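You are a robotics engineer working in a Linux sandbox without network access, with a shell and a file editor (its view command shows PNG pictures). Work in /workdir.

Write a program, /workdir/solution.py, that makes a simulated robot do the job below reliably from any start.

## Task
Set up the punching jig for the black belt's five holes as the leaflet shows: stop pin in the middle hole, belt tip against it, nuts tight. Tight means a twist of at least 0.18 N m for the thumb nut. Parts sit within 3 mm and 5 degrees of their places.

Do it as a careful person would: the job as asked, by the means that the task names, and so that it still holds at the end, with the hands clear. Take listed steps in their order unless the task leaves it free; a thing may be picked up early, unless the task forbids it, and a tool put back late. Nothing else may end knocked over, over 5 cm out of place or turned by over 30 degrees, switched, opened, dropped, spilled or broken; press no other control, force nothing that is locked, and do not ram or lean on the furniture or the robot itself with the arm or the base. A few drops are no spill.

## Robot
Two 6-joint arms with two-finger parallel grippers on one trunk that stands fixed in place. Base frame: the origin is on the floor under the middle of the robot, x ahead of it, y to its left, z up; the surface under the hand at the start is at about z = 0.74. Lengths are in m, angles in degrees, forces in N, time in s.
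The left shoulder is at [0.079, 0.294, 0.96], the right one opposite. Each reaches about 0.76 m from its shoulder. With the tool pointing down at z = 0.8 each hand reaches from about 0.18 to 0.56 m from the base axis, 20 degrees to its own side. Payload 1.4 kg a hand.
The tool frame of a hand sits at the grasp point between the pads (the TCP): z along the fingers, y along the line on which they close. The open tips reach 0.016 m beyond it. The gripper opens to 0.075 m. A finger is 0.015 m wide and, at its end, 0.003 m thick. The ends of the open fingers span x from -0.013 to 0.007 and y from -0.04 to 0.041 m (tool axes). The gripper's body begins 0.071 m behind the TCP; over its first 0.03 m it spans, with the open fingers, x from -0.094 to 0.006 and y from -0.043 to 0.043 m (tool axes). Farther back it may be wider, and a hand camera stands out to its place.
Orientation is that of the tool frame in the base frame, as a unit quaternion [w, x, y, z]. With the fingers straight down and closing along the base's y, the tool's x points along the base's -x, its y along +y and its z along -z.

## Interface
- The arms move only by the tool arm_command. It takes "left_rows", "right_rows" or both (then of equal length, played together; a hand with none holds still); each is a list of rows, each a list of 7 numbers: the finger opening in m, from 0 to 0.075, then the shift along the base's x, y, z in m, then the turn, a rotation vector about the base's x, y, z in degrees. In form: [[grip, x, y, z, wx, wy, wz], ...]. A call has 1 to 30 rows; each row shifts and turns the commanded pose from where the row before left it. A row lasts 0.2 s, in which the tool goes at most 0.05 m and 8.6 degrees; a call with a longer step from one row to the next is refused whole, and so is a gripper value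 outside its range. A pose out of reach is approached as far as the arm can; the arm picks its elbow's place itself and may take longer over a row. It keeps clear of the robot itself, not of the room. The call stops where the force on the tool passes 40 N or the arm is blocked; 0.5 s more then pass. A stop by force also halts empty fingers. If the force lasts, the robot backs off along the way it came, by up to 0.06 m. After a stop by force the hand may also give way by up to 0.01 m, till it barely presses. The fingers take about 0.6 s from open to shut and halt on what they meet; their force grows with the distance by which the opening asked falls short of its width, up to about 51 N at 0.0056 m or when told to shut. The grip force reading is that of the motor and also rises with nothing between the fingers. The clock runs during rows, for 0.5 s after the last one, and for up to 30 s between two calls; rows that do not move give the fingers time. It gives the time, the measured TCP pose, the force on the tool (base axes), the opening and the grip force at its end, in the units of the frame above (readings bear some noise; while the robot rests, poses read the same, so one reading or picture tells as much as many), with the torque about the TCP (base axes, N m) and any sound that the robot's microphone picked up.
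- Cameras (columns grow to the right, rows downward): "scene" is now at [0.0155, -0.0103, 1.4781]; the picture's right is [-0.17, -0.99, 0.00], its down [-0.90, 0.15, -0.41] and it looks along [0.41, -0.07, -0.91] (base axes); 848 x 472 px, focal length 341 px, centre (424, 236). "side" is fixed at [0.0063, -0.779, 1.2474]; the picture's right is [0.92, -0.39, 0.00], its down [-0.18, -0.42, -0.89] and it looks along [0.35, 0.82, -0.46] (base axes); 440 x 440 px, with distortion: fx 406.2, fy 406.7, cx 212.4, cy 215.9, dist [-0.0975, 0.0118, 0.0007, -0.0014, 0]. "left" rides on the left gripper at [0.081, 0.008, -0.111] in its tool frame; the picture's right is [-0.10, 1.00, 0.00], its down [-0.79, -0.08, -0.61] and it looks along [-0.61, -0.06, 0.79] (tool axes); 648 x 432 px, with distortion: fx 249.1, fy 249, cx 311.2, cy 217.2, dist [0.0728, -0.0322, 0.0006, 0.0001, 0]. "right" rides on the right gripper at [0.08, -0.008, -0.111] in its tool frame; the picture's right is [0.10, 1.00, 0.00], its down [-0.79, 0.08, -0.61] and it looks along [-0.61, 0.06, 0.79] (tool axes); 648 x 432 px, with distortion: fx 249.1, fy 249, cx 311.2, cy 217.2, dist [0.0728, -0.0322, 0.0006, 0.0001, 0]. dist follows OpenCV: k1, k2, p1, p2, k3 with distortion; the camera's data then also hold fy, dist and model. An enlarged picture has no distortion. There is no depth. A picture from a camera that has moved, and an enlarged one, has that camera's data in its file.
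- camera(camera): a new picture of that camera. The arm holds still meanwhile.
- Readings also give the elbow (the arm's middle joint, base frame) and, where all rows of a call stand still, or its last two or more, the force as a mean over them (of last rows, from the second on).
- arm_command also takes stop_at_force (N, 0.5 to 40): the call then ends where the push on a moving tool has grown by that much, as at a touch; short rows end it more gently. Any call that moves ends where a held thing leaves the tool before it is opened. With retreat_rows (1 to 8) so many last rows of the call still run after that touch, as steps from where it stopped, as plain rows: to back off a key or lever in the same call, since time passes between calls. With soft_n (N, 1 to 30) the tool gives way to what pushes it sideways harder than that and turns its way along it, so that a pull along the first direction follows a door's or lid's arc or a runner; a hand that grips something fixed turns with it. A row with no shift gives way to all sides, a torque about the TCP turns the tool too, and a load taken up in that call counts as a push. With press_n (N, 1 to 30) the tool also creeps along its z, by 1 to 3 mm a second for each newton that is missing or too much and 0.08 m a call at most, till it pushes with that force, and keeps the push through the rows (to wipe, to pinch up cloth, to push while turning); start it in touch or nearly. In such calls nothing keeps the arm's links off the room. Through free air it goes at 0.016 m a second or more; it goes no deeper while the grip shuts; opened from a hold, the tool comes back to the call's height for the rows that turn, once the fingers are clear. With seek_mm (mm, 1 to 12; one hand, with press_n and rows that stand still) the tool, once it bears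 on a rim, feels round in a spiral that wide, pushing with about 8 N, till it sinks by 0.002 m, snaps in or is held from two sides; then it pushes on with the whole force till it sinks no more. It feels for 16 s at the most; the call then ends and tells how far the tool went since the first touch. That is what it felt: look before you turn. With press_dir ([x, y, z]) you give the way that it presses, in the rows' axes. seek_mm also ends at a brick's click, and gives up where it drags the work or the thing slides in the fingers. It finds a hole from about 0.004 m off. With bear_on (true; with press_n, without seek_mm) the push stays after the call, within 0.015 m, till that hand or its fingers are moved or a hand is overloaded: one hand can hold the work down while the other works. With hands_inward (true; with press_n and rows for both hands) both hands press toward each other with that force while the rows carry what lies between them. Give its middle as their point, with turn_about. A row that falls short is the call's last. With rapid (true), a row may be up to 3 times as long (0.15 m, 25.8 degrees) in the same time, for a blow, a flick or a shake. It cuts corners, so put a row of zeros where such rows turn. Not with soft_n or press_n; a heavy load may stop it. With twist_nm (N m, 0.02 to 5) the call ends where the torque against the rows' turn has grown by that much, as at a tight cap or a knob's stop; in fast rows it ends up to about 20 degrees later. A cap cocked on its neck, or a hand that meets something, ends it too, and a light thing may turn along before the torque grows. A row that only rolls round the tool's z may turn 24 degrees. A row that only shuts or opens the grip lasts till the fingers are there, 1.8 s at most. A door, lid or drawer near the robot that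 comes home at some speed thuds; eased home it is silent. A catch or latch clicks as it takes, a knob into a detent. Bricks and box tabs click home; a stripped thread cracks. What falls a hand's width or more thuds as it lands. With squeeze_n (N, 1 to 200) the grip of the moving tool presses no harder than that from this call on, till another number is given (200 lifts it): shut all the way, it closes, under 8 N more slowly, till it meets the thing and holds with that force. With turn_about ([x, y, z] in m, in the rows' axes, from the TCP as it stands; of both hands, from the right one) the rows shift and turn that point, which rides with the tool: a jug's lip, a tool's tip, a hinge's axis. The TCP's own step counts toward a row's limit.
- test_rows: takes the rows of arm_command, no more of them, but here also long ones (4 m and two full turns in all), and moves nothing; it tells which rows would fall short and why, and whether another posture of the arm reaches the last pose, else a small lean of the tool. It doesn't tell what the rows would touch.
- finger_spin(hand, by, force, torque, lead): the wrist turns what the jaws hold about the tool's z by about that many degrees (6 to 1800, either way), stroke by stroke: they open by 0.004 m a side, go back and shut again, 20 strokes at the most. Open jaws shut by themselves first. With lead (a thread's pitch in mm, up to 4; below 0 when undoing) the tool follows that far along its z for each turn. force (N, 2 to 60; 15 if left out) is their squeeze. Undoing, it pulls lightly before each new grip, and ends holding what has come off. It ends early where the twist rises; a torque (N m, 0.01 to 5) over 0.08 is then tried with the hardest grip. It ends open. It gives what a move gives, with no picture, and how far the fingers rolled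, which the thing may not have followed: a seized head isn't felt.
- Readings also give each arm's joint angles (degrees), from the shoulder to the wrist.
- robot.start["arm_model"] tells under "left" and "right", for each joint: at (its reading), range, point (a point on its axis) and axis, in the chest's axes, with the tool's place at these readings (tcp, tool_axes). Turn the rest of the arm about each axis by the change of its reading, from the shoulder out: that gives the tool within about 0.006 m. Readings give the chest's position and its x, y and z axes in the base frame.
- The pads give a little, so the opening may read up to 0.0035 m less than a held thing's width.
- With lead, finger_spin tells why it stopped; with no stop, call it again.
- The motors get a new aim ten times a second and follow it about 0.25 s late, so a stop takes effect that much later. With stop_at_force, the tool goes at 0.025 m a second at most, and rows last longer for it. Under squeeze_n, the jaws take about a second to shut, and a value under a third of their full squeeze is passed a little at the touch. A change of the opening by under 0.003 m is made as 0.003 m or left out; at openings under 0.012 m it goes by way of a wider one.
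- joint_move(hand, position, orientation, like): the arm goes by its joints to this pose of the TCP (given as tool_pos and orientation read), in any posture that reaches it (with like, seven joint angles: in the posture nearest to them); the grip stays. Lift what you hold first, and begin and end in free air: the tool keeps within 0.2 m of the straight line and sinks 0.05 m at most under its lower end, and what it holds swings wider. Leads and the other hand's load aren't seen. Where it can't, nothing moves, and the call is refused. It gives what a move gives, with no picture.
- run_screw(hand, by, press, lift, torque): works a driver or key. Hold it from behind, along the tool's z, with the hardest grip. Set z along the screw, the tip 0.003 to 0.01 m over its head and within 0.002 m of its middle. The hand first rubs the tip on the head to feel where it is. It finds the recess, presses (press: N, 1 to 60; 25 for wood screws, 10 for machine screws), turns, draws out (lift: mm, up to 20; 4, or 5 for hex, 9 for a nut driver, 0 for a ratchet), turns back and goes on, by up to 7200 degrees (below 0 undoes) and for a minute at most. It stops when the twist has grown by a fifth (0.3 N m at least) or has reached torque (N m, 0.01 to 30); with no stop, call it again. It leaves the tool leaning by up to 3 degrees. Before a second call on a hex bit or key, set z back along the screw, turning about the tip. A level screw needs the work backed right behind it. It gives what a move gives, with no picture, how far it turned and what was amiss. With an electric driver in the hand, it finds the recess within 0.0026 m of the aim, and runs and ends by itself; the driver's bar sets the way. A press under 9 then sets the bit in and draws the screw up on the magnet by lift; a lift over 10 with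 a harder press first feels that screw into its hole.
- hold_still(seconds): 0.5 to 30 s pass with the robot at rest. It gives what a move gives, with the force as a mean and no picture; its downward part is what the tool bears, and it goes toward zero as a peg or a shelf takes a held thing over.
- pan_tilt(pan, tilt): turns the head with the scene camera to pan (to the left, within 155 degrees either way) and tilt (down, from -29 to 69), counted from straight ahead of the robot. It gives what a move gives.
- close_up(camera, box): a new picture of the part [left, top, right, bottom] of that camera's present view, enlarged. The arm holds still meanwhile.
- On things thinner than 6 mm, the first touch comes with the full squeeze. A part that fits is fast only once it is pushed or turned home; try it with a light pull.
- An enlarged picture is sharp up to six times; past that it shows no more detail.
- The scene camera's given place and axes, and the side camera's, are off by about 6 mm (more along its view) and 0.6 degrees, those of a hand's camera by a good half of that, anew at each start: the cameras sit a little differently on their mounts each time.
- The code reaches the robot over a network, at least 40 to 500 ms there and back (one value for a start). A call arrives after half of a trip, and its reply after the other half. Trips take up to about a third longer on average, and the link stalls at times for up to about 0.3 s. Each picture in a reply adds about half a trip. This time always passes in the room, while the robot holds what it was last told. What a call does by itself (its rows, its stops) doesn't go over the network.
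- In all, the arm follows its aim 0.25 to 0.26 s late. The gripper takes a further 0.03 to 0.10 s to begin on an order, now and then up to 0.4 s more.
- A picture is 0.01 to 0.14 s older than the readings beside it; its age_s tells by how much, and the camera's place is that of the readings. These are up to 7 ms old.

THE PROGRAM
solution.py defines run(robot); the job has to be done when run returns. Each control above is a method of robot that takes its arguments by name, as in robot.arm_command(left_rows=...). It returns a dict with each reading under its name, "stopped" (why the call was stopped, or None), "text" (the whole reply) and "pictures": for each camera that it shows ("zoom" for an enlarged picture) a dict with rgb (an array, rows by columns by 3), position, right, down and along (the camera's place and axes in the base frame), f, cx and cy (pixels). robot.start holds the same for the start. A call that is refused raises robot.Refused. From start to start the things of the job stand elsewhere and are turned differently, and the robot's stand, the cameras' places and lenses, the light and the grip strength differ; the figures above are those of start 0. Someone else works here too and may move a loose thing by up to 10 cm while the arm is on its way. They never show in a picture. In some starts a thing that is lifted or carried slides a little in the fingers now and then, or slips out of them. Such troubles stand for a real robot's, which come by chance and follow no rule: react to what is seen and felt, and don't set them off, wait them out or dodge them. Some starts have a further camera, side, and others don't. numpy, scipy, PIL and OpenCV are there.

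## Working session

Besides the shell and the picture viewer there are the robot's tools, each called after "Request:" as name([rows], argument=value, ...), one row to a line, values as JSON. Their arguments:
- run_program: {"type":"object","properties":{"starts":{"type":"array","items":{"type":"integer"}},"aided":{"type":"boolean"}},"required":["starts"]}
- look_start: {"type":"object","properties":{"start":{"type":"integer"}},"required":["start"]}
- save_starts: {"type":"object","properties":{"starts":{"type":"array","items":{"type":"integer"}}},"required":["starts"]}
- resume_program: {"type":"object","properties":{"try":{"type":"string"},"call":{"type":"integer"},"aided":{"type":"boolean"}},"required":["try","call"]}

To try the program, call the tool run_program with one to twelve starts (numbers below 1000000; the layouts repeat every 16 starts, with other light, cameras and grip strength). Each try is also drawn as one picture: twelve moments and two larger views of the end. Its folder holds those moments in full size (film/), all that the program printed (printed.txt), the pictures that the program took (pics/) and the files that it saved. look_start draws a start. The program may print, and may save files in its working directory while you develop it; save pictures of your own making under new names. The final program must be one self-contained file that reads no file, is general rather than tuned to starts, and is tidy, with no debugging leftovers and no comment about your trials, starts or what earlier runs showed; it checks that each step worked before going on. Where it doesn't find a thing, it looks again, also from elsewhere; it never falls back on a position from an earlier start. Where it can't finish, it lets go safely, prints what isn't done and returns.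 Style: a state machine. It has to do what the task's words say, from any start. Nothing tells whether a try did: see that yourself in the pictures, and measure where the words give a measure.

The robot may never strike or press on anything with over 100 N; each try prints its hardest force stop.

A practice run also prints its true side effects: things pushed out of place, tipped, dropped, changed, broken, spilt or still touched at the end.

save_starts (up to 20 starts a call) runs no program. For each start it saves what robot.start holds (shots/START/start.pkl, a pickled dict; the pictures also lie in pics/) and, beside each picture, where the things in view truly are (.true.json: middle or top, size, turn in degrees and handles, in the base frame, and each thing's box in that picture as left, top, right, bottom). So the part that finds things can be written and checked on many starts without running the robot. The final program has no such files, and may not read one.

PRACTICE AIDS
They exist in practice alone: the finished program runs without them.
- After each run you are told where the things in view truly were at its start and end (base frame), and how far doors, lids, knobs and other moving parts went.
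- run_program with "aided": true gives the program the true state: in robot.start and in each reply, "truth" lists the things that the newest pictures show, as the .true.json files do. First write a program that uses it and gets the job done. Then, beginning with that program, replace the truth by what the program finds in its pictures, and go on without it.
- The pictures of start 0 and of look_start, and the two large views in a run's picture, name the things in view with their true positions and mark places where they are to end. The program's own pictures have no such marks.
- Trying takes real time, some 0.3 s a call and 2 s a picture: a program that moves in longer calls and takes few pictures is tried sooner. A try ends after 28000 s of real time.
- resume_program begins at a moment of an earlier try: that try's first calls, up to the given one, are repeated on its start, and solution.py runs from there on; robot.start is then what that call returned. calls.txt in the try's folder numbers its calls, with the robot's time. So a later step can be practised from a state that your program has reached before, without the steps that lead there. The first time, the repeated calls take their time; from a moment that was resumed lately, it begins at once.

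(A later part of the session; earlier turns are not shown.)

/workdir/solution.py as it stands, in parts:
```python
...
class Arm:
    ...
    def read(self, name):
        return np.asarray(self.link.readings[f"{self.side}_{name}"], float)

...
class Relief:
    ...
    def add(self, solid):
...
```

```bash
cd /workdir && sed -n 275,345p runs/057_start247/debug.txt | cut -c1-130; echo ....; sed -n 284,345p runs/057_start241/debug.txt | grep -v "step " | cut -c1-130
```

```text
259 == slide belt t=451
262     step [-0.01  1.5   0.  ] short [-0.01  0.91  0.18] F [-2.7 -2.   3.7] T [ 0.12 -0.05  0.05]
263     step [-0.01  1.5   0.  ] short [ 0.09  0.04 -0.17] F [-3.2 -1.9  0.8] T [-0.02  0.03  0.01]
264     step [-0.01  1.5   0.  ] short [-0.01  0.04  0.11] F [-1.8 -3.4  3.1] T [ 0.2  -0.03  0.03]
265     step [-0.01  1.5   0.  ] short [0.09 0.33 0.11] F [ 0.  -2.5  2.8] T [0.18 0.   0.02]
266     step [-0.01  1.5   0.  ] short [-0.11  0.23 -0.19] F [-1.8 -2.4  1.9] T [0.15 0.06 0.  ]
267     step [-0.01  1.5   0.  ] short [0.09 0.43 0.11] F [-0.6 -2.5  2.9] T [ 0.14  0.05 -0.01]
268     step [-0.01  1.5   0.  ] short [ 0.29  1.11 -0.1 ] F [-1.5 -2.2  2.7] T [0.07 0.06 0.  ]
269     step [-0.01  1.5   0.  ] short [-0.02  0.72 -0.1 ] F [-1.5 -4.3  2.3] T [ 0.3  -0.03  0.  ]
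270     step [-0.01  1.5   0.  ] short [-0.12  1.21 -0.11] F [-0.5 -3.9  2.5] T [ 0.21  0.   -0.02]
271     step [ 0.03 -3.52  0.  ] short [-0.06 -2.52  0.14] F [-2.3 -0.4  2.7] T [-0.03  0.02  0.02]
271 == release belt t=464
274 == check belt t=470
275   fit 120 H jig q0.76 415 [ 0.51 -0.81  0.02 -0.08 -0.02 -0.07]
276   fit 121 H belt q0.43 118 [ 0.04 -2.29 -0.4  -0.82 -0.27  0.12]
278   settle 0 calls, left [ 0.58 -1.24 -0.57  0.14  0.34 -0.3 ]
279   fit 122 H jig q0.74 763 [ 0.1  -1.76 -0.13 -0.09  0.14 -0.19]
280   fit 123 H belt q0.47 217 [ 0.75 -1.84 -1.25 -0.46  0.45 -0.15]
280    sits [ 1.87  0.34  0.    0.    0.   -0.15]
280 == survey belt t=478
284   settle 1 calls, left [ 0.57 -1.22  0.41  0.06 -0.    0.08]
287   fit 124 S belt q0.88 272 [ 0.12 -7.78 -0.   -0.02 -0.02  0.08]
287   fit 126 S nut q0.00 0 [0. 0. 0. 0. 0. 0.]
287   fit 127 S nut q0.00 0 [0. 0. 0. 0. 0. 0.]
288   fit 129 S belt q0.79 199 [-0.19 -0.29 -0.33  0.22  0.06  0.36]
288   fit 130 S belt q0.78 199 [ 0.16 -9.86 -0.13  0.14  0.03  0.26]
288   guesses belt ['0.70@0.394,0.007', '0.70@0.394,0.017'] -> [0.39 0.01 0.79]
288 == plan belt t=491
290    plan right tilt -0 pinch [96.6  0.  10. ] open 0.039 final True [37. 41. 89. 51. -0. 54.] [38. 42. 87. 52. -0. 52.]
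290 == approach belt t=491
293   settle 1 calls, left [-0.59 -0.1  -1.26  0.    0.   -0.09]
294   fit 131 H belt q0.85 113 [ 0.88 -0.4  -1.93 -0.14  0.04 -0.39]
294   fit 132 H belt q0.53 121 [  0.73 -13.98  -0.36  -0.01  -0.12   6.25]
294   fit 133 H belt q0.24 104 [ 4.06 -8.34 -0.38 -0.01 -0.   -2.41]
296   settle 1 calls, left [-0.37  0.07 -0.28  0.24 -0.07 -0.07]
297   fit 134 H belt q0.78 115 [-0.24  0.5   0.36 -0.24  0.01  0.04]
300   settle 3 calls, left [ 0.36 -0.51 -0.13 -0.08 -0.06 -0.12]
300 == grasp belt t=513
301     step [ 0.14 -0.2  -5.  ] short [ 0.13  0.18 -1.41] F [-1.6 -1.2  0.4] T [-0.04  0.   -0.02]
302     step [ 0.14 -0.05 -5.  ] short [-0.37  0.63 -0.9 ] F [-1.  -0.4 -0.4] T [-0.03  0.01 -0.02]
303     step [-0.06  0.22 -5.  ] short [-0.18 -0.67  0.09] F [-0.6  0.2  0.3] T [-0.01 -0.03 -0.02]
304     step [-0.11 -0.13 -5.  ] short [ 0.36 -0.23 -0.22] F [ 0.8 -0.1  1.5] T [-0.03  0.04 -0.02]
305     step [ 0.08 -0.17 -5.  ] short [0.76 0.61 0.28] F [-0.4 -0.4 -0.1] T [-0.02  0.    0.  ]
306     step [ 0.35  0.14 -5.  ] short [ 0.03 -0.45  0.41] F [-0.5  0.1 -0.1] T [ 0.02  0.02 -0.01]
307     step [ 0.22 -0.1  -1.51] short [0.62 0.67 0.46] F [ 0.8  0.7 -0.3] T [-0.01  0.    0.03]
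307   lower -> 0.5 off [-0.95 -0.53  0.54]
308    grip 0.025 32.1 None Tz -0.02
308 == slide belt t=522
311     step [-0.01  1.5   0.  ] short [-0.22  1.   -0.31] F [-1.1 -1.9 -0.5] T [-0.01 -0.03  0.06]
312     step [-0.01  1.5   0.  ] short [ 0.29  0.52 -0.41] F [-1.7 -1.9 -0.7] T [-0.02  0.02  0.01]
313     step [-0.01  1.5   0.  ] short [-0.01 -0.37 -0.  ] F [-1.1 -1.3  0. ] T [-0.02  0.02  0.01]
314     step [-0.01  1.5   0.  ] short [-0.01  0.13 -0.1 ] F [-1.1 -2.1 -0.9] T [-0.05  0.    0.04]
315     step [-0.01  1.5   0.  ] short [ 0.09  0.23 -0.1 ] F [ 0.  -1.1  1. ] T [-0.05  0.02  0.03]
316     step [-0.01  1.5   0.  ] short [-0.01 -0.36  0.2 ] F [-2.1 -2.2  0.2] T [-0.03  0.03  0.04]
317     step [-0.01  1.5   0.  ] short [-0.11 -0.17  0.4 ] F [-1.1 -1.1 -0.4] T [-0.05  0.03  0.  ]
318     step [-0.01  1.5   0.  ] short [ 0.89  0.33 -0.21] F [-0.8 -1.6  0. ] T [0.   0.02 0.04]
319     step [-0.01  1.5   0.  ] short [ 0.08  0.42 -0.22] F [-1.4 -2.6  1.2] T [0.25 0.01 0.03]
320     step [-0.01  1.5   0.  ] short [0.18 1.21 0.1 ] F [-1.1 -3.7  0.9] T [ 0.29 -0.02  0.04]
321     step [-0.01  1.5   0.  ] short [-0.42  1.21 -0.39] F [ 1.6 -1.1  0.1] T [0.25 0.   0.04]
322     step [ 0.02 -2.65  0.  ] short [ 0.02 -1.67  0.69] F [1.4 0.9 1.3] T [-0.03  0.05  0.02]
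322 == release belt t=537
325 == check belt t=543
326   fit 135 H jig q0.76 436 [-0.48 -0.01 -0.18 -0.02 -0.01  0.14]
327   fit 136 H belt q0.87 116 [-0.24  0.54 -1.46  0.06 -0.16 -0.18]
327    sits [ 0.14 -0.15  0.    0.    0.   -0.18]
327 == survey belt t=543
330   settle 0 calls, left [ 0.17 -0.77  0.31  0.09 -0.16 -0.06]
333   fit 137 S belt q0.86 270 [ 0.18 -0.54 -0.01  0.02 -0.05  0.01]
333   fit 139 S nut q0.00 0 [0. 0. 0. 0. 0. 0.]
333   fit 140 S nut q0.00 0 [0. 0. 0. 0. 0. 0.]
333 == plan belt t=555
....
274   fit 121 H belt q0.80 227 [ 0.82 -2.79 -1.75 -0.    0.43  0.05]
274    TROUBLE the belt does not sit right
274 == recover belt t=493
277 == survey belt t=501
280   settle 0 calls, left [-0.29  1.18  1.77 -0.15  0.    0.05]
283   fit 125 S bar q0.00 0 [0. 0. 0. 0. 0. 0.]
284   fit 126 S belt q0.77 177 [ 0.08 -0.67 -0.47  0.11 -0.03  0.2 ]
284   fit 127 S belt q0.80 177 [ 0.31 -3.44 -0.38  0.04  0.22  0.11]
284   guesses belt ['0.70@0.445,-0.053', '0.70@0.445,-0.050'] -> [ 0.44 -0.05  0.79]
284 == plan belt t=513
286    plan right tilt -0 pinch [96.6  0.  10. ] open 0.039 final True [27. 43. 85. 52. -0. 63.] [27. 43. 84. 53. -0. 62.]
286 == approach belt t=513
290   settle 2 calls, left [ 0.2  -0.3   1.34  0.12 -0.4  -0.18]
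291   fit 128 H belt q0.90 113 [ 0.41  0.48 -1.51 -0.1   0.04 -0.07]
291   fit 129 H belt q0.90 113 [ 0.41  0.48 -1.51 -0.1   0.06  6.92]
291   fit 130 H belt q0.31 114 [  5.28 -13.63  -0.53  -0.1   -0.1   -1.67]
294   settle 2 calls, left [ 0.46  0.23  0.33 -0.06  0.09 -0.09]
295   fit 131 H belt q0.89 124 [-0.84  0.77 -0.15 -0.21  0.03  0.07]
296   settle 1 calls, left [-0.45 -0.02  0.19 -0.06  0.09 -0.01]
296 == grasp belt t=537
303   lower -> -1.7 off [-0.72 -0.17 -1.71]
304    grip 0.0248 36.8 None Tz -0.02
304 == slide belt t=547
314 == release belt t=560
317 == check belt t=566
318   fit 132 H jig q0.76 462 [-0.53  0.22  0.03  0.03  0.02  0.01]
319   fit 133 H belt q0.86 124 [-0.12  1.69 -1.53  0.01  0.02 -0.13]
319    sits [-0.92 -0.07  0.    0.    0.   -0.13]
319 == survey belt t=566
322   settle 0 calls, left [-0.99 -0.16 -0.19  0.17 -0.16 -0.3 ]
325   fit 134 S belt q0.86 266 [ 0.11 -0.31 -0.02  0.02 -0.05  0.03]
325   fit 138 S bar q0.00 0 [0. 0. 0. 0. 0. 0.]
325 == plan belt t=579
327    plan left tilt 10 pinch [ 0.  0. -3.] open 0.038 final True [-22.  19. 138.  23.  10.  91.] [-42.  64.  50.  60.  -8. -49.]
327 == approach guide t=579
330   settle 2 calls, left [ 0.34 -0.74  0.32  0.17  0.34 -0.1 ]
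331   fit 139 H guide q0.28 543 [  8.82 -15.95   1.44   0.19  -0.05   0.3 ]
331   fit 140 H guide q0.28 543 [  8.81 -15.99   1.49   0.16  -0.05   7.27]
331   fit 141 H guide q0.19 546 [16.6   5.32  0.26  0.06  0.02 -6.01]
331    TROUBLE the guide is not where it was
331 == recover guide t=592
334 == survey guide t=600
337   settle 1 calls, left [-0.47  0.31  0.11  0.47  0.21  0.03]
340   fit 142 S belt q0.87 266 [ 0.12 -0.41 -0.02  0.02 -0.06  0.03]
340   fit 145 S bar q0.00 0 [0. 0. 0. 0. 0. 0.]
341   fit 146 S guide q0.19 473 [ 1.23 -0.49  0.31  0.02 -0.01 -0.01]
342   fit 147 S guide q0.14 565 [-3.08  0.27 -0.29 -0.   -0.02 -0.67]
```

```bash
cd /workdir && cat src/*.py > solution.py && python -m py_compile solution.py && cp solution.py /tmp/final_candidate_058.py && cat src/d_kin.py && (python -m pyflakes solution.py 2>&1 | head); awk 'length>120' solution.py | wc -l; grep -n -i "open(\|pickle\|debug\|trial\|start [0-9]\|truth\|aided\|TODO" solution.py; grep -n "print(" solution.py; python - <<'E'
import re,ast
s=open('/workdir/solution.py').read(); t=ast.parse(s)
names=set()
for n in ast.walk(t):
    if isinstance(n,(ast.FunctionDef,ast.ClassDef)): names.add(n.name)
for n in t.body:
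    if isinstance(n,ast.Assign):
        for x in ast.walk(n.targets[0]):
            if isinstance(x,ast.Name): names.add(x.id)
print('used once:',[n for n in names if len(re.findall(r'\b'+n+r'\b',s))<2])
E
```

```text
# ---------------------------------------------------------------- the arms' geometry

SHOULDER_Z = 0.96
SHOULDER_OUT = 0.02
UPPER_ARM = 0.264
FOREARM = np.array([0.245, 0.0, 0.06])
WRIST_DROP = 0.074
WRIST_TO_TCP = np.array([-0.044, 0.0, -0.1663])
DOWN = np.diag([-1.0, 1.0, -1.0, 1.0])
# swing, shoulder, elbow, wrist pitch, wrist lean, roll
JOINT_LOW = np.array([-110.0, -40.0, 20.0, -86.0, -86.0, -117.0])
JOINT_HIGH = np.array([110.0, 116.0, 160.0, 87.0, 86.0, 117.0])
JOINT_AXES = (2, 1, 1, 1, 0, 2)


def arm_base(side):
    return np.array([0.06, 0.3 if side == "left" else -0.3, SHOULDER_Z])


def arm_frames(side, q):
    """The frame after each joint, and the tool's."""
    links = (arm_base(side), (SHOULDER_OUT, 0, 0), (0, 0, UPPER_ARM), FOREARM, (0, 0, -WRIST_DROP), (0, 0, 0))
    frames, T = [], np.eye(4)
    for link, axis, angle in zip(links, JOINT_AXES, q - np.array([0, 0, 90, 90, 0, 0])):
        T = T @ pose(link, rotation(np.eye(3)[axis] * angle * DEG))
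        frames.append(T)
    return frames + [T @ pose(WRIST_TO_TCP) @ DOWN]


def joints_for(side, T):
    """The joint angles for a tool pose; beyond reach, the elbow's angle lies under its range."""
    rot = T[:3, :3] @ DOWN[:3, :3]
    wrist = T[:3, 3] - rot @ WRIST_TO_TCP - arm_base(side)
    swing = np.arctan2(wrist[1], wrist[0])
    rot = rotation((0, 0, -swing)) @ rot
    pitch = np.arctan2(rot[0, 2], rot[2, 2])
    lean, roll = -np.arcsin(np.clip(rot[1, 2], -1, 1)), np.arctan2(rot[1, 0], rot[1, 1])
    out = np.hypot(wrist[0], wrist[1]) - SHOULDER_OUT + WRIST_DROP * np.sin(pitch)
    up = wrist[2] + WRIST_DROP * np.cos(pitch)
    fore = norm(FOREARM)
    cosine = (out ** 2 + up ** 2 - UPPER_ARM ** 2 - fore ** 2) / (2 * UPPER_ARM * fore)
    bend = np.arccos(np.clip(cosine, -1, 1))
    shoulder = np.arctan2(out, up) - np.arctan2(fore * np.sin(bend), UPPER_ARM + fore * np.cos(bend))
    elbow = bend + np.arctan2(FOREARM[2], FOREARM[0]) - 2 * max(cosine - 1, 0)
    return np.array([swing, shoulder, elbow, np.pi + pitch - shoulder - elbow, lean, roll]) / DEG


def joint_margin(q):
    """Degrees that the nearest joint keeps from the end of its range; at a nearly straight elbow they count less."""
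    return min((q - JOINT_LOW).min(), (JOINT_HIGH - q).min(), (q[2] - JOINT_LOW[2]) ** 2 / 50)


def sweep(side, A, B, count):
    """Tool poses from A to B round the arm's base, with the wrist turning within its range."""
    def coordinates(T):
        q, p = joints_for(side, T), T[:3, 3] - arm_base(side)
        return np.array([np.arctan2(p[1], p[0]) / DEG, np.hypot(p[0], p[1]), T[2, 3],
                         q[0], q[1] + q[2] + q[3] - 180, q[4], q[5]])

    poses = []
    for bearing, out, z, swing, pitch, lean, roll in np.linspace(coordinates(A), coordinates(B), count + 1)[1:]:
        p = arm_base(side) + out * np.array([np.cos(bearing * DEG), np.sin(bearing * DEG), 0])
        poses.append(shift(p[0], p[1], z) @ turn("z", swing) @ turn("y", pitch) @ turn("x", lean)
                     @ turn("z", roll) @ DOWN)
    return poses


def levers(side, q):
    """The lever in m by which the hand's weight turns each joint."""
    frames = arm_frames(side, q)
    weight = apply(frames[-1], (-0.044, 0, -0.11))
    arms = [(weight - T[:3, 3], T[:3, axis]) for T, axis in zip(frames, JOINT_AXES)]
    return np.array([r[0] * a[1] - r[1] * a[0] for r, a in arms])
python3.13: No module named pyflakes
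0
532:    """0 to 1: how well measured steps of tone (edge, trial, 3) agree with the expected ones."""
1519:def ways_into_the_open(points, relief):
1540:        ways, levels, rise = ways_into_the_open(points, relief), np.arange(bottom + 2 * MM, middle, 3.5 * MM)[:3], 0
1331:                print("survey: the belt's tip is not against the stop pin")
1693:                print(f"{state.__name__}: {trouble}")
2116:                print(f"not done: {'tightening' if thing.placed else 'placing'} the {thing.kind.name}")
used once: []
```

```bash
cd /workdir && sed -i 's/(edge, trial, 3)/(edge, offset, 3)/' src/c_vision.py && cat src/*.py > solution.py && python -m py_compile solution.py && cp solution.py /tmp/final_candidate_058.py && md5sum solution.py
```

```text
7396ef662817cfdbbee72ba19a8422b6  solution.py
```

Request:
run_program(starts=[248,249,250,251,252,253,254,255,256,257,258,259])

```text
start 248: the program ran to its end; ended at 1776 s after 1037 calls; force stops 0; side effects: none; picture: runs/058_start248/film.png
truly, at the start (base frame, m): punching pad middle [0.56, 0.069, 0.745], turned -90.0 degrees; stop pin middle [0.418, -0.22, 0.754], turned 76.0 degrees; pointed belt blank middle [0.269, -0.053, 0.77], turned -112.0 degrees; punch guide middle [0.388, 0.226, 0.754], turned -91.0 degrees; drive punch middle [0.52, -0.233, 0.782], turned -90.0 degrees; drive punch middle [0.52, -0.269, 0.782], turned -90.0 degrees; drive punch middle [0.52, -0.305, 0.782], turned -90.0 degrees; drive punch middle [0.52, -0.341, 0.782], turned -90.0 degrees; drive punch middle [0.52, -0.377, 0.782], turned -90.0 degrees; striking bar middle [0.576, 0.319, 0.749], turned 56.0 degrees; thumb nut middle [0.393, -0.339, 0.747], turned -40.0 degrees; thumb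 nut middle [0.323, -0.283, 0.747], turned -72.0 degrees; brass buckle prong middle [0.332, -0.554, 0.751], turned to -0.0 degrees (shut 0.0, open 75.0); brass buckle middle [0.337, -0.598, 0.744], turned -84.0 degrees; belt keeper middle [0.455, -0.57, 0.747], turned -75.0 degrees; leather washer middle [0.335, 0.433, 0.745], turned -90.0 degrees
truly, at the end (base frame, m): punching pad middle [0.446, -0.021, 0.755], turned -90.0 degrees; stop pin middle [0.445, 0.094, 0.765], turned -13.0 degrees; pointed belt blank middle [0.445, -0.04, 0.79], turned -90.0 degrees; punch guide middle [0.445, -0.02, 0.778], turned -90.0 degrees; drive punch middle [0.446, 0.024, 0.799], turned -30.0 degrees; drive punch middle [0.445, 0.002, 0.799], turned 120.0 degrees; drive punch middle [0.445, -0.02, 0.799], turned 120.0 degrees; drive punch middle [0.445, -0.042, 0.799], turned 120.0 degrees; drive punch middle [0.445, -0.065, 0.799], turned 120.0 degrees; striking bar middle [0.445, -0.021, 0.837], turned -90.0 degrees; thumb nut middle [0.414, -0.08, 0.799], turned -97.0 degrees; thumb nut middle [0.476, 0.04, 0.799], turned -116.0 degrees; brass buckle prong middle [0.332, -0.554, 0.751], turned to -0.0 degrees (shut 0.0, open 75.0); brass buckle middle [0.337, -0.598, 0.744], turned -84.0 degrees; leather washer middle [0.335, 0.561, 0.745], turned -90.0 degrees; leather washer middle [0.335, 0.497, 0.745], turned -90.0 degrees
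truly, parts that move: brass buckle prong turns from 0 (shut) to 75 (open) degrees: -0 at the start, -0 to -0 on the way, -0 at the end

start 249: the program ran to its end; ended at 1892 s after 1026 calls; force stops 0; side effects: none; picture: runs/058_start249/film.png
truly, at the start (base frame, m): punching pad middle [0.45, 0.155, 0.745], turned -3.0 degrees; stop pin middle [0.279, -0.113, 0.754], turned 78.0 degrees; pointed belt blank middle [0.318, 0.041, 0.77], turned -81.0 degrees; punch guide middle [0.376, 0.304, 0.754], turned -100.0 degrees; drive punch middle [0.52, -0.233, 0.782], turned -90.0 degrees; drive punch middle [0.52, -0.269, 0.782], turned -90.0 degrees; drive punch middle [0.52, -0.305, 0.782], turned -90.0 degrees; drive punch middle [0.52, -0.341, 0.782], turned -90.0 degrees; drive punch middle [0.52, -0.377, 0.782], turned -90.0 degrees; striking bar middle [0.534, 0.256, 0.749], turned 61.0 degrees; thumb nut middle [0.312, -0.228, 0.747], turned -155.0 degrees; thumb nut middle [0.451, -0.333, 0.747], turned 5.0 degrees; brass buckle prong middle [0.332, -0.554, 0.751], turned to -0.0 degrees (shut 0.0, open 75.0); brass buckle middle [0.337, -0.598, 0.744], turned -84.0 degrees; leather washer middle [0.335, 0.433, 0.745], turned -90.0 degrees; leather washer middle [0.41, 0.433, 0.745], turned -90.0 degrees
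truly, at the end (base frame, m): punching pad middle [0.445, -0.02, 0.755], turned -90.0 degrees; stop pin middle [0.445, 0.094, 0.765], turned 107.0 degrees; pointed belt blank middle [0.445, -0.04, 0.79], turned -90.0 degrees; punch guide middle [0.445, -0.019, 0.778], turned 90.0 degrees; drive punch middle [0.445, 0.024, 0.799], turned 121.0 degrees; drive punch middle [0.445, 0.002, 0.799], turned 120.0 degrees; drive punch middle [0.445, -0.019, 0.799], turned 105.0 degrees; drive punch middle [0.445, -0.042, 0.799], turned 120.0 degrees; drive punch middle [0.445, -0.063, 0.799], turned 119.0 degrees; striking bar middle [0.446, -0.019, 0.837], turned -90.0 degrees; thumb nut middle [0.414, -0.08, 0.799], turned 134.0 degrees; thumb nut middle [0.476, 0.04, 0.799], turned -7.0 degrees; brass buckle prong middle [0.332, -0.554, 0.751], turned to -0.0 degrees (shut 0.0, open 75.0); leather washer middle [0.335, 0.561, 0.745], turned -90.0 degrees; brass buckle middle [0.337, -0.598, 0.744], turned -84.0 degrees; leather washer middle [0.335, 0.497, 0.745], turned -90.0 degrees
truly, parts that move: brass buckle prong turns from 0 (shut) to 75 (open) degrees: -0 at the start, -0 to -0 on the way, -0 at the end

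start 250: the program ran to its end; ended at 1760 s after 952 calls; force stops 0; side effects: none; picture: runs/058_start250/film.png
truly, at the start (base frame, m): punching pad middle [0.456, 0.126, 0.745], turned -142.0 degrees; stop pin middle [0.368, -0.416, 0.754], turned -1.0 degrees; pointed belt blank middle [0.581, -0.47, 0.77], turned 131.0 degrees; punch guide middle [0.251, -0.057, 0.754], turned -100.0 degrees; drive punch middle [0.47, -0.333, 0.782], turned -90.0 degrees; drive punch middle [0.47, -0.369, 0.782], turned -90.0 degrees; drive punch middle [0.47, -0.405, 0.782], turned -90.0 degrees; drive punch middle [0.47, -0.441, 0.782], turned -90.0 degrees; drive punch middle [0.47, -0.477, 0.782], turned -90.0 degrees; striking bar middle [0.484, 0.231, 0.749], turned -151.0 degrees; thumb nut middle [0.188, -0.232, 0.747], turned -122.0 degrees; thumb nut middle [0.374, -0.46, 0.747], turned 106.0 degrees; leather washer middle [0.285, 0.333, 0.745], turned -90.0 degrees; leather washer middle [0.36, 0.333, 0.745], turned -90.0 degrees; brass pommel middle [0.435, 0.333, 0.749], turned -90.0 degrees; leather washer middle [0.285, 0.397, 0.745], turned -90.0 degrees
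truly, at the end (base frame, m): punching pad middle [0.396, -0.12, 0.755], turned 90.0 degrees; stop pin middle [0.395, -0.006, 0.765], turned -121.0 degrees; pointed belt blank middle [0.395, -0.14, 0.79], turned -90.0 degrees; punch guide middle [0.394, -0.12, 0.778], turned -90.0 degrees; drive punch middle [0.395, -0.076, 0.799], turned 105.0 degrees; drive punch middle [0.395, -0.098, 0.799], turned 105.0 degrees; drive punch middle [0.395, -0.12, 0.799], turned 105.0 degrees; drive punch middle [0.394, -0.142, 0.799], turned -60.0 degrees; drive punch middle [0.395, -0.164, 0.799], turned -45.0 degrees; striking bar middle [0.395, -0.12, 0.837], turned 90.0 degrees; thumb nut middle [0.364, -0.18, 0.799], turned -42.0 degrees; thumb nut middle [0.426, -0.06, 0.799], turned -44.0 degrees; leather washer middle [0.285, 0.525, 0.745], turned -90.0 degrees; brass buckle prong middle [0.282, -0.654, 0.751], turned to -0.0 degrees (shut 0.0, open 75.0); leather washer middle [0.285, 0.461, 0.745], turned -90.0 degrees; brass buckle middle [0.287, -0.698, 0.744], turned -84.0 degrees
truly, parts that move: brass buckle prong turns from 0 (shut) to 75 (open) degrees: -0 at the start, -0 to -0 on the way, -0 at the end

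start 251: the program ran to its end; ended at 1947 s after 1111 calls; force stops 0; side effects: none; picture: runs/058_start251/film.png
truly, at the start (base frame, m): punching pad middle [0.538, 0.075, 0.745], turned -102.0 degrees; stop pin middle [0.469, -0.252, 0.748], turned -89.0 degrees; pointed belt blank middle [0.332, -0.029, 0.77], turned -100.0 degrees; punch guide middle [0.287, 0.197, 0.754], turned 105.0 degrees; drive punch middle [0.52, -0.233, 0.782], turned -90.0 degrees; drive punch middle [0.52, -0.269, 0.782], turned -90.0 degrees; drive punch middle [0.52, -0.305, 0.782], turned -90.0 degrees; drive punch middle [0.52, -0.341, 0.782], turned -90.0 degrees; drive punch middle [0.52, -0.377, 0.782], turned -90.0 degrees; striking bar middle [0.472, 0.266, 0.749], turned 137.0 degrees; thumb nut middle [0.364, -0.252, 0.747], turned -56.0 degrees; thumb nut middle [0.245, -0.249, 0.747], turned 77.0 degrees; brass buckle prong middle [0.332, -0.554, 0.751], turned to -0.0 degrees (shut 0.0, open 75.0); brass buckle middle [0.337, -0.598, 0.744], turned -84.0 degrees; belt keeper middle [0.455, -0.57, 0.747], turned -75.0 degrees; leather washer middle [0.335, 0.433, 0.745], turned -90.0 degrees
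truly, at the end (base frame, m): punching pad middle [0.445, -0.02, 0.755], turned -90.0 degrees; stop pin middle [0.445, 0.094, 0.765], turned 102.0 degrees; pointed belt blank middle [0.445, -0.04, 0.79], turned -90.0 degrees; punch guide middle [0.446, -0.02, 0.778], turned 90.0 degrees; drive punch middle [0.446, 0.024, 0.799], turned 120.0 degrees; drive punch middle [0.446, 0.002, 0.799], turned 120.0 degrees; drive punch middle [0.446, -0.02, 0.799], turned 105.0 degrees; drive punch middle [0.446, -0.042, 0.799], turned 105.0 degrees; drive punch middle [0.446, -0.064, 0.799], turned 105.0 degrees; striking bar middle [0.447, -0.02, 0.837], turned 90.0 degrees; thumb nut middle [0.414, -0.08, 0.799], turned -123.0 degrees; thumb nut middle [0.476, 0.04, 0.799], turned 69.0 degrees; brass buckle prong middle [0.332, -0.554, 0.751], turned to -0.0 degrees (shut 0.0, open 75.0); leather washer middle [0.335, 0.561, 0.745], turned -90.0 degrees; leather washer middle [0.335, 0.497, 0.745], turned -90.0 degrees; brass buckle middle [0.337, -0.598, 0.744], turned -84.0 degrees
truly, parts that move: brass buckle prong turns from 0 (shut) to 75 (open) degrees: -0 at the start, -0 to -0 on the way, -0 at the end
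approach: the stop pin is not where it was
grasp: the left arm was stopped: stopped in row 7 (left hand): the held thing left the tool; the commanded pose is now the measured one
grasp: the left arm was stopped: stopped in row 5 (left hand): the held thing left the tool; the commanded pose is now the measured one
grasp: the left arm was stopped: stopped in row 7 (left hand): the held thing left the tool; the commanded pose is now the measured one

start 252: the program ran to its end; ended at 1920 s after 983 calls; force stops 0; side effects: none; picture: runs/058_start252/film.png
truly, at the start (base frame, m): punching pad middle [0.459, 0.232, 0.745], turned -94.0 degrees; stop pin middle [0.331, -0.248, 0.754], turned -96.0 degrees; pointed belt blank middle [0.284, 0.038, 0.77], turned -110.0 degrees; punch guide middle [0.329, 0.298, 0.754], turned -85.0 degrees; drive punch middle [0.52, -0.233, 0.782], turned -90.0 degrees; drive punch middle [0.52, -0.269, 0.782], turned -90.0 degrees; drive punch middle [0.52, -0.305, 0.782], turned -90.0 degrees; drive punch middle [0.52, -0.341, 0.782], turned -90.0 degrees; drive punch middle [0.52, -0.377, 0.782], turned -90.0 degrees; striking bar middle [0.562, 0.134, 0.749], turned 130.0 degrees; thumb nut middle [0.355, -0.163, 0.747], turned -58.0 degrees; thumb nut middle [0.459, -0.386, 0.747], turned -53.0 degrees; brass buckle prong middle [0.332, -0.554, 0.751], turned to -0.0 degrees (shut 0.0, open 75.0); brass buckle middle [0.337, -0.598, 0.744], turned -84.0 degrees; belt keeper middle [0.455, -0.57, 0.747], turned -75.0 degrees; leather washer middle [0.335, 0.433, 0.745], turned -90.0 degrees
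truly, at the end (base frame, m): punching pad middle [0.445, -0.021, 0.755], turned 90.0 degrees; stop pin middle [0.445, 0.094, 0.765], turned -126.0 degrees; pointed belt blank middle [0.445, -0.04, 0.79], turned -90.0 degrees; punch guide middle [0.445, -0.021, 0.778], turned 90.0 degrees; drive punch middle [0.445, 0.023, 0.799], turned 120.0 degrees; drive punch middle [0.445, 0.001, 0.799], turned 120.0 degrees; drive punch middle [0.445, -0.021, 0.799], turned 105.0 degrees; drive punch middle [0.444, -0.043, 0.799], turned 105.0 degrees; drive punch middle [0.445, -0.065, 0.799], turned 105.0 degrees; striking bar middle [0.445, -0.021, 0.837], turned 90.0 degrees; thumb nut middle [0.476, 0.04, 0.799], turned -55.0 degrees; thumb nut middle [0.414, -0.08, 0.799], turned 149.0 degrees; brass buckle prong middle [0.332, -0.554, 0.751], turned to -0.0 degrees (shut 0.0, open 75.0); brass buckle middle [0.337, -0.598, 0.744], turned -84.0 degrees; leather washer middle [0.335, 0.561, 0.745], turned -90.0 degrees; leather washer middle [0.335, 0.497, 0.745], turned -90.0 degrees
truly, parts that move: brass buckle prong turns from 0 (shut) to 75 (open) degrees: -0 at the start, -0 to -0 on the way, -0 at the end

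start 253: the program ran to its end; ended at 1792 s after 1012 calls; force stops 0; side effects: none; picture: runs/058_start253/film.png
truly, at the start (base frame, m): punching pad middle [0.526, 0.142, 0.745], turned -88.0 degrees; stop pin middle [0.488, -0.391, 0.754], turned 11.0 degrees; pointed belt blank middle [0.317, -0.132, 0.77], turned -106.0 degrees; punch guide middle [0.35, 0.094, 0.754], turned -93.0 degrees; drive punch middle [0.57, -0.333, 0.782], turned -90.0 degrees; drive punch middle [0.57, -0.369, 0.782], turned -90.0 degrees; drive punch middle [0.57, -0.405, 0.782], turned -90.0 degrees; drive punch middle [0.57, -0.441, 0.782], turned -90.0 degrees; drive punch middle [0.57, -0.477, 0.782], turned -90.0 degrees; striking bar middle [0.578, 0.115, 0.749], turned -91.0 degrees; thumb nut middle [0.422, -0.148, 0.747], turned -169.0 degrees; thumb nut middle [0.32, -0.433, 0.747], turned 164.0 degrees; brass buckle prong middle [0.382, -0.654, 0.751], turned to -0.0 degrees (shut 0.0, open 75.0); brass buckle middle [0.387, -0.698, 0.744], turned -84.0 degrees; leather washer middle [0.385, 0.333, 0.745], turned -90.0 degrees; belt keeper middle [0.505, -0.67, 0.747], turned -75.0 degrees
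truly, at the end (base frame, m): punching pad middle [0.495, -0.12, 0.755], turned -90.0 degrees; stop pin middle [0.495, -0.006, 0.765], turned -94.0 degrees; pointed belt blank middle [0.495, -0.14, 0.79], turned -90.0 degrees; punch guide middle [0.495, -0.12, 0.778], turned -90.0 degrees; drive punch middle [0.495, -0.076, 0.799], turned -59.0 degrees; drive punch middle [0.495, -0.098, 0.799], turned 46.0 degrees; drive punch middle [0.495, -0.12, 0.799], turned 45.0 degrees; drive punch middle [0.495, -0.141, 0.799], turned 30.0 degrees; drive punch middle [0.495, -0.164, 0.799], turned 45.0 degrees; striking bar middle [0.496, -0.12, 0.837], turned -90.0 degrees; thumb nut middle [0.464, -0.18, 0.799], turned 135.0 degrees; thumb nut middle [0.526, -0.06, 0.799], turned 137.0 degrees; leather washer middle [0.385, 0.525, 0.745], turned -90.0 degrees; brass buckle prong middle [0.382, -0.654, 0.751], turned to -0.0 degrees (shut 0.0, open 75.0); leather washer middle [0.385, 0.461, 0.745], turned -90.0 degrees; brass buckle middle [0.387, -0.698, 0.744], turned -84.0 degrees
truly, parts that move: brass buckle prong turns from 0 (shut) to 75 (open) degrees: -0 at the start, -0 to -0 on the way, -0 at the end

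start 254: the program ran to its end; ended at 1740 s after 1096 calls; force stops 0; side effects: none; picture: runs/058_start254/film.png
truly, at the start (base frame, m): punching pad middle [0.482, 0.05, 0.745], turned 101.0 degrees; stop pin middle [0.25, -0.144, 0.754], turned -117.0 degrees; pointed belt blank middle [0.221, 0.007, 0.77], turned -74.0 degrees; punch guide middle [0.331, 0.273, 0.754], turned 160.0 degrees; drive punch middle [0.47, -0.233, 0.782], turned -90.0 degrees; drive punch middle [0.47, -0.269, 0.782], turned -90.0 degrees; drive punch middle [0.47, -0.305, 0.782], turned -90.0 degrees; drive punch middle [0.47, -0.341, 0.782], turned -90.0 degrees; drive punch middle [0.47, -0.377, 0.782], turned -90.0 degrees; striking bar middle [0.485, 0.293, 0.749], turned -34.0 degrees; thumb nut middle [0.286, -0.257, 0.747], turned 36.0 degrees; thumb nut middle [0.187, -0.26, 0.747], turned -59.0 degrees; leather washer middle [0.285, 0.433, 0.745], turned -90.0 degrees; leather washer middle [0.36, 0.433, 0.745], turned -90.0 degrees; brass pommel middle [0.435, 0.433, 0.749], turned -90.0 degrees; leather washer middle [0.285, 0.497, 0.745], turned -90.0 degrees
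truly, at the end (base frame, m): punching pad middle [0.395, -0.02, 0.755], turned 90.0 degrees; stop pin middle [0.395, 0.094, 0.765], turned -101.0 degrees; pointed belt blank middle [0.395, -0.04, 0.79], turned -90.0 degrees; punch guide middle [0.395, -0.02, 0.778], turned 90.0 degrees; drive punch middle [0.395, 0.024, 0.799], turned 121.0 degrees; drive punch middle [0.395, 0.002, 0.799], turned 120.0 degrees; drive punch middle [0.395, -0.02, 0.799], turned 120.0 degrees; drive punch middle [0.395, -0.042, 0.799], turned 118.0 degrees; drive punch middle [0.395, -0.064, 0.799], turned 105.0 degrees; striking bar middle [0.396, -0.019, 0.837], turned -90.0 degrees; thumb nut middle [0.426, 0.04, 0.799], turned -24.0 degrees; thumb nut middle [0.364, -0.08, 0.799], turned 51.0 degrees; brass buckle prong middle [0.282, -0.554, 0.751], turned to -0.0 degrees (shut 0.0, open 75.0); brass buckle middle [0.287, -0.598, 0.744], turned -84.0 degrees; leather washer middle [0.285, 0.561, 0.745], turned -90.0 degrees; leather washer middle [0.285, 0.497, 0.745], turned -90.0 degrees
truly, parts that move: brass buckle prong turns from 0 (shut) to 75 (open) degrees: -0 at the start, -0 to -0 on the way, -0 at the end
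survey: the belt's tip is not against the stop pin

start 255: the program ran to its end; ended at 1797 s after 1034 calls; force stops 0; side effects: none; picture: runs/058_start255/film.png
truly, at the start (base frame, m): punching pad middle [0.603, 0.074, 0.745], turned -65.0 degrees; stop pin middle [0.429, -0.249, 0.754], turned 14.0 degrees; pointed belt blank middle [0.319, -0.12, 0.77], turned -89.0 degrees; punch guide middle [0.361, 0.178, 0.754], turned -69.0 degrees; drive punch middle [0.57, -0.283, 0.782], turned -90.0 degrees; drive punch middle [0.57, -0.319, 0.782], turned -90.0 degrees; drive punch middle [0.57, -0.355, 0.782], turned -90.0 degrees; drive punch middle [0.57, -0.391, 0.782], turned -90.0 degrees; drive punch middle [0.57, -0.427, 0.782], turned -90.0 degrees; striking bar middle [0.61, 0.291, 0.749], turned 115.0 degrees; thumb nut middle [0.382, -0.189, 0.747], turned 37.0 degrees; thumb nut middle [0.345, -0.346, 0.747], turned 47.0 degrees; brass buckle prong middle [0.382, -0.604, 0.751], turned to -0.0 degrees (shut 0.0, open 75.0); brass buckle middle [0.387, -0.648, 0.744], turned -84.0 degrees; belt keeper middle [0.505, -0.62, 0.747], turned -75.0 degrees; leather washer middle [0.385, 0.383, 0.745], turned -90.0 degrees
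truly, at the end (base frame, m): punching pad middle [0.495, -0.07, 0.755], turned -90.0 degrees; stop pin middle [0.495, 0.044, 0.765], turned 28.0 degrees; pointed belt blank middle [0.495, -0.09, 0.79], turned -90.0 degrees; punch guide middle [0.495, -0.069, 0.778], turned -90.0 degrees; drive punch middle [0.496, -0.026, 0.799], turned 91.0 degrees; drive punch middle [0.495, -0.048, 0.799], turned 91.0 degrees; drive punch middle [0.495, -0.07, 0.799], turned 91.0 degrees; drive punch middle [0.495, -0.092, 0.799], turned 90.0 degrees; drive punch middle [0.495, -0.114, 0.799], turned 60.0 degrees; striking bar middle [0.496, -0.069, 0.837], turned 90.0 degrees; thumb nut middle [0.464, -0.13, 0.799], turned -79.0 degrees; thumb nut middle [0.526, -0.01, 0.799], turned 49.0 degrees; brass buckle prong middle [0.382, -0.604, 0.751], turned to -0.0 degrees (shut 0.0, open 75.0); leather washer middle [0.385, 0.575, 0.745], turned -90.0 degrees; leather washer middle [0.385, 0.511, 0.745], turned -90.0 degrees; brass buckle middle [0.387, -0.648, 0.744], turned -84.0 degrees
truly, parts that move: brass buckle prong turns from 0 (shut) to 75 (open) degrees: -0 at the start, -0 to -0 on the way, -0 at the end

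start 256: the program ran to its end; ended at 1793 s after 1009 calls; force stops 0; side effects: none; picture: runs/058_start256/film.png
truly, at the start (base frame, m): punching pad middle [0.464, 0.278, 0.745], turned 129.0 degrees; stop pin middle [0.425, -0.262, 0.754], turned 14.0 degrees; pointed belt blank middle [0.243, -0.081, 0.77], turned -108.0 degrees; punch guide middle [0.267, 0.252, 0.754], turned -64.0 degrees; drive punch middle [0.47, -0.233, 0.782], turned -90.0 degrees; drive punch middle [0.47, -0.269, 0.782], turned -90.0 degrees; drive punch middle [0.47, -0.305, 0.782], turned -90.0 degrees; drive punch middle [0.47, -0.341, 0.782], turned -90.0 degrees; drive punch middle [0.47, -0.377, 0.782], turned -90.0 degrees; striking bar middle [0.493, 0.168, 0.749], turned 179.0 degrees; thumb nut middle [0.329, -0.185, 0.747], turned -115.0 degrees; thumb nut middle [0.264, -0.359, 0.747], turned -118.0 degrees; brass buckle prong middle [0.282, -0.554, 0.751], turned to -0.0 degrees (shut 0.0, open 75.0); brass buckle middle [0.287, -0.598, 0.744], turned -84.0 degrees; belt keeper middle [0.405, -0.57, 0.747], turned -75.0 degrees; leather washer middle [0.285, 0.433, 0.745], turned -90.0 degrees
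truly, at the end (base frame, m): punching pad middle [0.396, -0.02, 0.755], turned 90.0 degrees; stop pin middle [0.395, 0.094, 0.765], turned -15.0 degrees; pointed belt blank middle [0.395, -0.04, 0.79], turned -90.0 degrees; punch guide middle [0.395, -0.02, 0.778], turned -90.0 degrees; drive punch middle [0.395, 0.024, 0.799], turned 120.0 degrees; drive punch middle [0.395, 0.002, 0.799], turned 120.0 degrees; drive punch middle [0.395, -0.02, 0.799], turned 120.0 degrees; drive punch middle [0.395, -0.042, 0.799], turned 120.0 degrees; drive punch middle [0.395, -0.064, 0.799], turned 119.0 degrees; striking bar middle [0.395, -0.019, 0.837], turned 90.0 degrees; thumb nut middle [0.364, -0.08, 0.799], turned 160.0 degrees; thumb nut middle [0.426, 0.04, 0.799], turned 64.0 degrees; brass buckle prong middle [0.282, -0.554, 0.751], turned to -0.0 degrees (shut 0.0, open 75.0); leather washer middle [0.285, 0.561, 0.745], turned -90.0 degrees; leather washer middle [0.285, 0.497, 0.745], turned -90.0 degrees; brass buckle middle [0.287, -0.598, 0.744], turned -84.0 degrees
truly, parts that move: brass buckle prong turns from 0 (shut) to 75 (open) degrees: -0 at the start, -0 to -0 on the way, -0 at the end
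approach: the striking bar is not where it was

start 257: the program ran to its end; ended at 1895 s after 1121 calls; force stops 0; side effects: none; picture: runs/058_start257/film.png
truly, at the start (base frame, m): punching pad middle [0.584, 0.36, 0.745], turned 162.0 degrees; stop pin middle [0.381, -0.285, 0.748], turned 100.0 degrees; pointed belt blank middle [0.312, -0.048, 0.77], turned -71.0 degrees; punch guide middle [0.291, 0.204, 0.754], turned 70.0 degrees; drive punch middle [0.52, -0.233, 0.782], turned -90.0 degrees; drive punch middle [0.52, -0.269, 0.782], turned -90.0 degrees; drive punch middle [0.52, -0.305, 0.782], turned -90.0 degrees; drive punch middle [0.52, -0.341, 0.782], turned -90.0 degrees; drive punch middle [0.52, -0.377, 0.782], turned -90.0 degrees; striking bar middle [0.508, 0.242, 0.749], turned 180.0 degrees; thumb nut middle [0.348, -0.248, 0.747], turned 101.0 degrees; thumb nut middle [0.284, -0.227, 0.747], turned -111.0 degrees; brass buckle prong middle [0.332, -0.554, 0.751], turned to -0.0 degrees (shut 0.0, open 75.0); brass buckle middle [0.337, -0.598, 0.744], turned -84.0 degrees; leather washer middle [0.335, 0.433, 0.745], turned -90.0 degrees; leather washer middle [0.41, 0.433, 0.745], turned -90.0 degrees
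truly, at the end (base frame, m): punching pad middle [0.446, -0.02, 0.755], turned 90.0 degrees; stop pin middle [0.445, 0.094, 0.765], turned -124.0 degrees; pointed belt blank middle [0.445, -0.04, 0.79], turned -90.0 degrees; punch guide middle [0.445, -0.02, 0.778], turned -90.0 degrees; drive punch middle [0.445, 0.024, 0.799], turned 105.0 degrees; drive punch middle [0.445, 0.002, 0.799], turned 110.0 degrees; drive punch middle [0.445, -0.02, 0.799], turned 105.0 degrees; drive punch middle [0.445, -0.042, 0.799], turned 105.0 degrees; drive punch middle [0.445, -0.064, 0.799], turned 105.0 degrees; striking bar middle [0.445, -0.02, 0.837], turned 90.0 degrees; thumb nut middle [0.476, 0.04, 0.799], turned -14.0 degrees; thumb nut middle [0.414, -0.08, 0.799], turned 179.0 degrees; brass buckle prong middle [0.332, -0.554, 0.751], turned to -0.0 degrees (shut 0.0, open 75.0); brass buckle middle [0.337, -0.598, 0.744], turned -84.0 degrees; leather washer middle [0.335, 0.561, 0.745], turned -90.0 degrees; leather washer middle [0.335, 0.497, 0.745], turned -90.0 degrees
truly, parts that move: brass buckle prong turns from 0 (shut) to 75 (open) degrees: -0 at the start, -0 to -0 on the way, -0 at the end
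carry: the right arm was stopped: stopped in row 5 (right hand): the held thing left the tool; the commanded pose is now the measured one
approach: the thumb nut is not where it was

start 258: the program ran to its end; ended at 1654 s after 924 calls; force stops 0; side effects: none; picture: runs/058_start258/film.png
truly, at the start (base frame, m): punching pad middle [0.386, 0.077, 0.745], turned -88.0 degrees; stop pin middle [0.412, -0.364, 0.754], turned 172.0 degrees; pointed belt blank middle [0.29, -0.119, 0.77], turned -85.0 degrees; punch guide middle [0.256, 0.145, 0.754], turned 60.0 degrees; drive punch middle [0.47, -0.383, 0.782], turned -90.0 degrees; drive punch middle [0.47, -0.419, 0.782], turned -90.0 degrees; drive punch middle [0.47, -0.455, 0.782], turned -90.0 degrees; drive punch middle [0.47, -0.491, 0.782], turned -90.0 degrees; drive punch middle [0.47, -0.527, 0.782], turned -90.0 degrees; striking bar middle [0.49, 0.159, 0.749], turned -110.0 degrees; thumb nut middle [0.296, -0.332, 0.747], turned 166.0 degrees; thumb nut middle [0.315, -0.435, 0.747], turned 65.0 degrees; leather washer middle [0.285, 0.283, 0.745], turned -90.0 degrees; leather washer middle [0.36, 0.283, 0.745], turned -90.0 degrees; brass pommel middle [0.435, 0.283, 0.749], turned -90.0 degrees; brass buckle prong middle [0.282, -0.704, 0.751], turned to -0.0 degrees (shut 0.0, open 75.0)
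truly, at the end (base frame, m): punching pad middle [0.395, -0.17, 0.755], turned -90.0 degrees; stop pin middle [0.395, -0.056, 0.765], turned 37.0 degrees; pointed belt blank middle [0.395, -0.19, 0.79], turned -90.0 degrees; punch guide middle [0.395, -0.17, 0.778], turned 90.0 degrees; drive punch middle [0.395, -0.126, 0.799], turned 105.0 degrees; drive punch middle [0.395, -0.148, 0.799], turned -60.0 degrees; drive punch middle [0.395, -0.17, 0.799], turned -75.0 degrees; drive punch middle [0.395, -0.192, 0.799], turned 105.0 degrees; drive punch middle [0.395, -0.214, 0.799], turned -45.0 degrees; striking bar middle [0.396, -0.17, 0.837], turned -90.0 degrees; thumb nut middle [0.364, -0.23, 0.799], turned 5.0 degrees; thumb nut middle [0.426, -0.11, 0.799], turned -9.0 degrees; leather washer middle [0.285, 0.475, 0.745], turned -90.0 degrees; leather washer middle [0.285, 0.411, 0.745], turned -90.0 degrees; brass buckle prong middle [0.282, -0.704, 0.751], turned to -0.0 degrees (shut 0.0, open 75.0); maul bolt middle [0.375, 0.6, 0.803], turned -90.0 degrees
truly, parts that move: brass buckle prong turns from 0 (shut) to 75 (open) degrees: -0 at the start, -0 to -0 on the way, -0 at the end

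start 259: the program ran to its end; ended at 1969 s after 984 calls; force stops 0; side effects: none; picture: runs/058_start259/film.png
truly, at the start (base frame, m): punching pad middle [0.473, 0.151, 0.745], turned 93.0 degrees; stop pin middle [0.542, -0.257, 0.754], turned 89.0 degrees; pointed belt blank middle [0.297, -0.201, 0.77], turned -89.0 degrees; punch guide middle [0.3, 0.127, 0.754], turned -125.0 degrees; drive punch middle [0.52, -0.333, 0.782], turned -90.0 degrees; drive punch middle [0.52, -0.369, 0.782], turned -90.0 degrees; drive punch middle [0.52, -0.405, 0.782], turned -90.0 degrees; drive punch middle [0.52, -0.441, 0.782], turned -90.0 degrees; drive punch middle [0.52, -0.477, 0.782], turned -90.0 degrees; striking bar middle [0.56, 0.059, 0.749], turned 61.0 degrees; thumb nut middle [0.354, -0.192, 0.747], turned 102.0 degrees; thumb nut middle [0.34, -0.411, 0.747], turned 119.0 degrees; brass buckle prong middle [0.332, -0.654, 0.751], turned to -0.0 degrees (shut 0.0, open 75.0); leather washer middle [0.335, 0.333, 0.745], turned -90.0 degrees; brass buckle middle [0.337, -0.698, 0.744], turned -84.0 degrees; leather washer middle [0.41, 0.333, 0.745], turned -90.0 degrees
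truly, at the end (base frame, m): punching pad middle [0.445, -0.121, 0.755], turned 90.0 degrees; stop pin middle [0.445, -0.006, 0.765], turned -45.0 degrees; pointed belt blank middle [0.445, -0.14, 0.79], turned -90.0 degrees; punch guide middle [0.445, -0.12, 0.778], turned -90.0 degrees; drive punch middle [0.445, -0.075, 0.799], turned 105.0 degrees; drive punch middle [0.445, -0.097, 0.799], turned 105.0 degrees; drive punch middle [0.445, -0.119, 0.799], turned 105.0 degrees; drive punch middle [0.445, -0.141, 0.799], turned -61.0 degrees; drive punch middle [0.445, -0.163, 0.799], turned -59.0 degrees; striking bar middle [0.446, -0.12, 0.837], turned -90.0 degrees; thumb nut middle [0.476, -0.06, 0.799], turned -76.0 degrees; thumb nut middle [0.414, -0.18, 0.799], turned 33.0 degrees; leather washer middle [0.335, 0.525, 0.745], turned -90.0 degrees; leather washer middle [0.335, 0.461, 0.745], turned -90.0 degrees; brass buckle prong middle [0.332, -0.654, 0.751], turned to -0.0 degrees (shut 0.0, open 75.0); brass buckle middle [0.337, -0.698, 0.744], turned -84.0 degrees
truly, parts that move: brass buckle prong turns from 0 (shut) to 75 (open) degrees: -0 at the start, -0 to -0 on the way, -0 at the end
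```

```bash
cd /workdir; md5sum solution.py; ls runs/058_start251; ls runs/058_start251/film; head -c 900 runs/058_start251/calls.txt; echo; grep -n -i "left the tool" runs/058_start251/calls.txt runs/058_start257/calls.txt | cut -c1-260
```

```text
7396ef662817cfdbbee72ba19a8422b6  solution.py
calls.txt
film
film.png
pics
printed.txt
solution.py
00_0s.png
01_85s.png
02_142s.png
03_265s.png
04_405s.png
05_653s.png
06_811s.png
07_1108s.png
08_1337s.png
09_1615s.png
10_1827s.png
11_1947s.png
1 5.3 s arm_command
2 9.2 s arm_command
3 10.4 s pan_tilt
4 10.6 s camera
5 10.8 s close_up
6 11.1 s close_up
7 12.7 s close_up
8 13.4 s close_up
9 14.3 s close_up
10 14.6 s camera
11 14.8 s close_up
12 15.0 s close_up
13 15.5 s close_up
14 16.0 s close_up
15 36.1 s close_up
16 40.9 s close_up
17 41.9 s close_up
18 42.2 s close_up
19 43.2 s close_up
20 44.2 s close_up
21 51.4 s arm_command
22 54.2 s arm_command
23 56.7 s arm_command
24 57.8 s arm_command
25 57.9 s close_up
26 58.2 s close_up
27 59.7 s arm_command
28 64.1 s arm_command
29 64.3 s close_up
30 64.6 s close_up
31 70.6 s arm_command
32 70.8 s close_up
33 71.0 s close_up
34 75.2 s arm_command
35 75.3 s close_up
36 75.6 s close_up
37 78.4 s arm_command
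38 85.2 s arm_command
39 87.8 s arm_command
40 94.9 s arm_command
41 97.7 s arm_command
42 100.2 s arm_command
43 101.5 s arm_command
44 101.6 s close_up
45 101.9 s close_up
46 10
```

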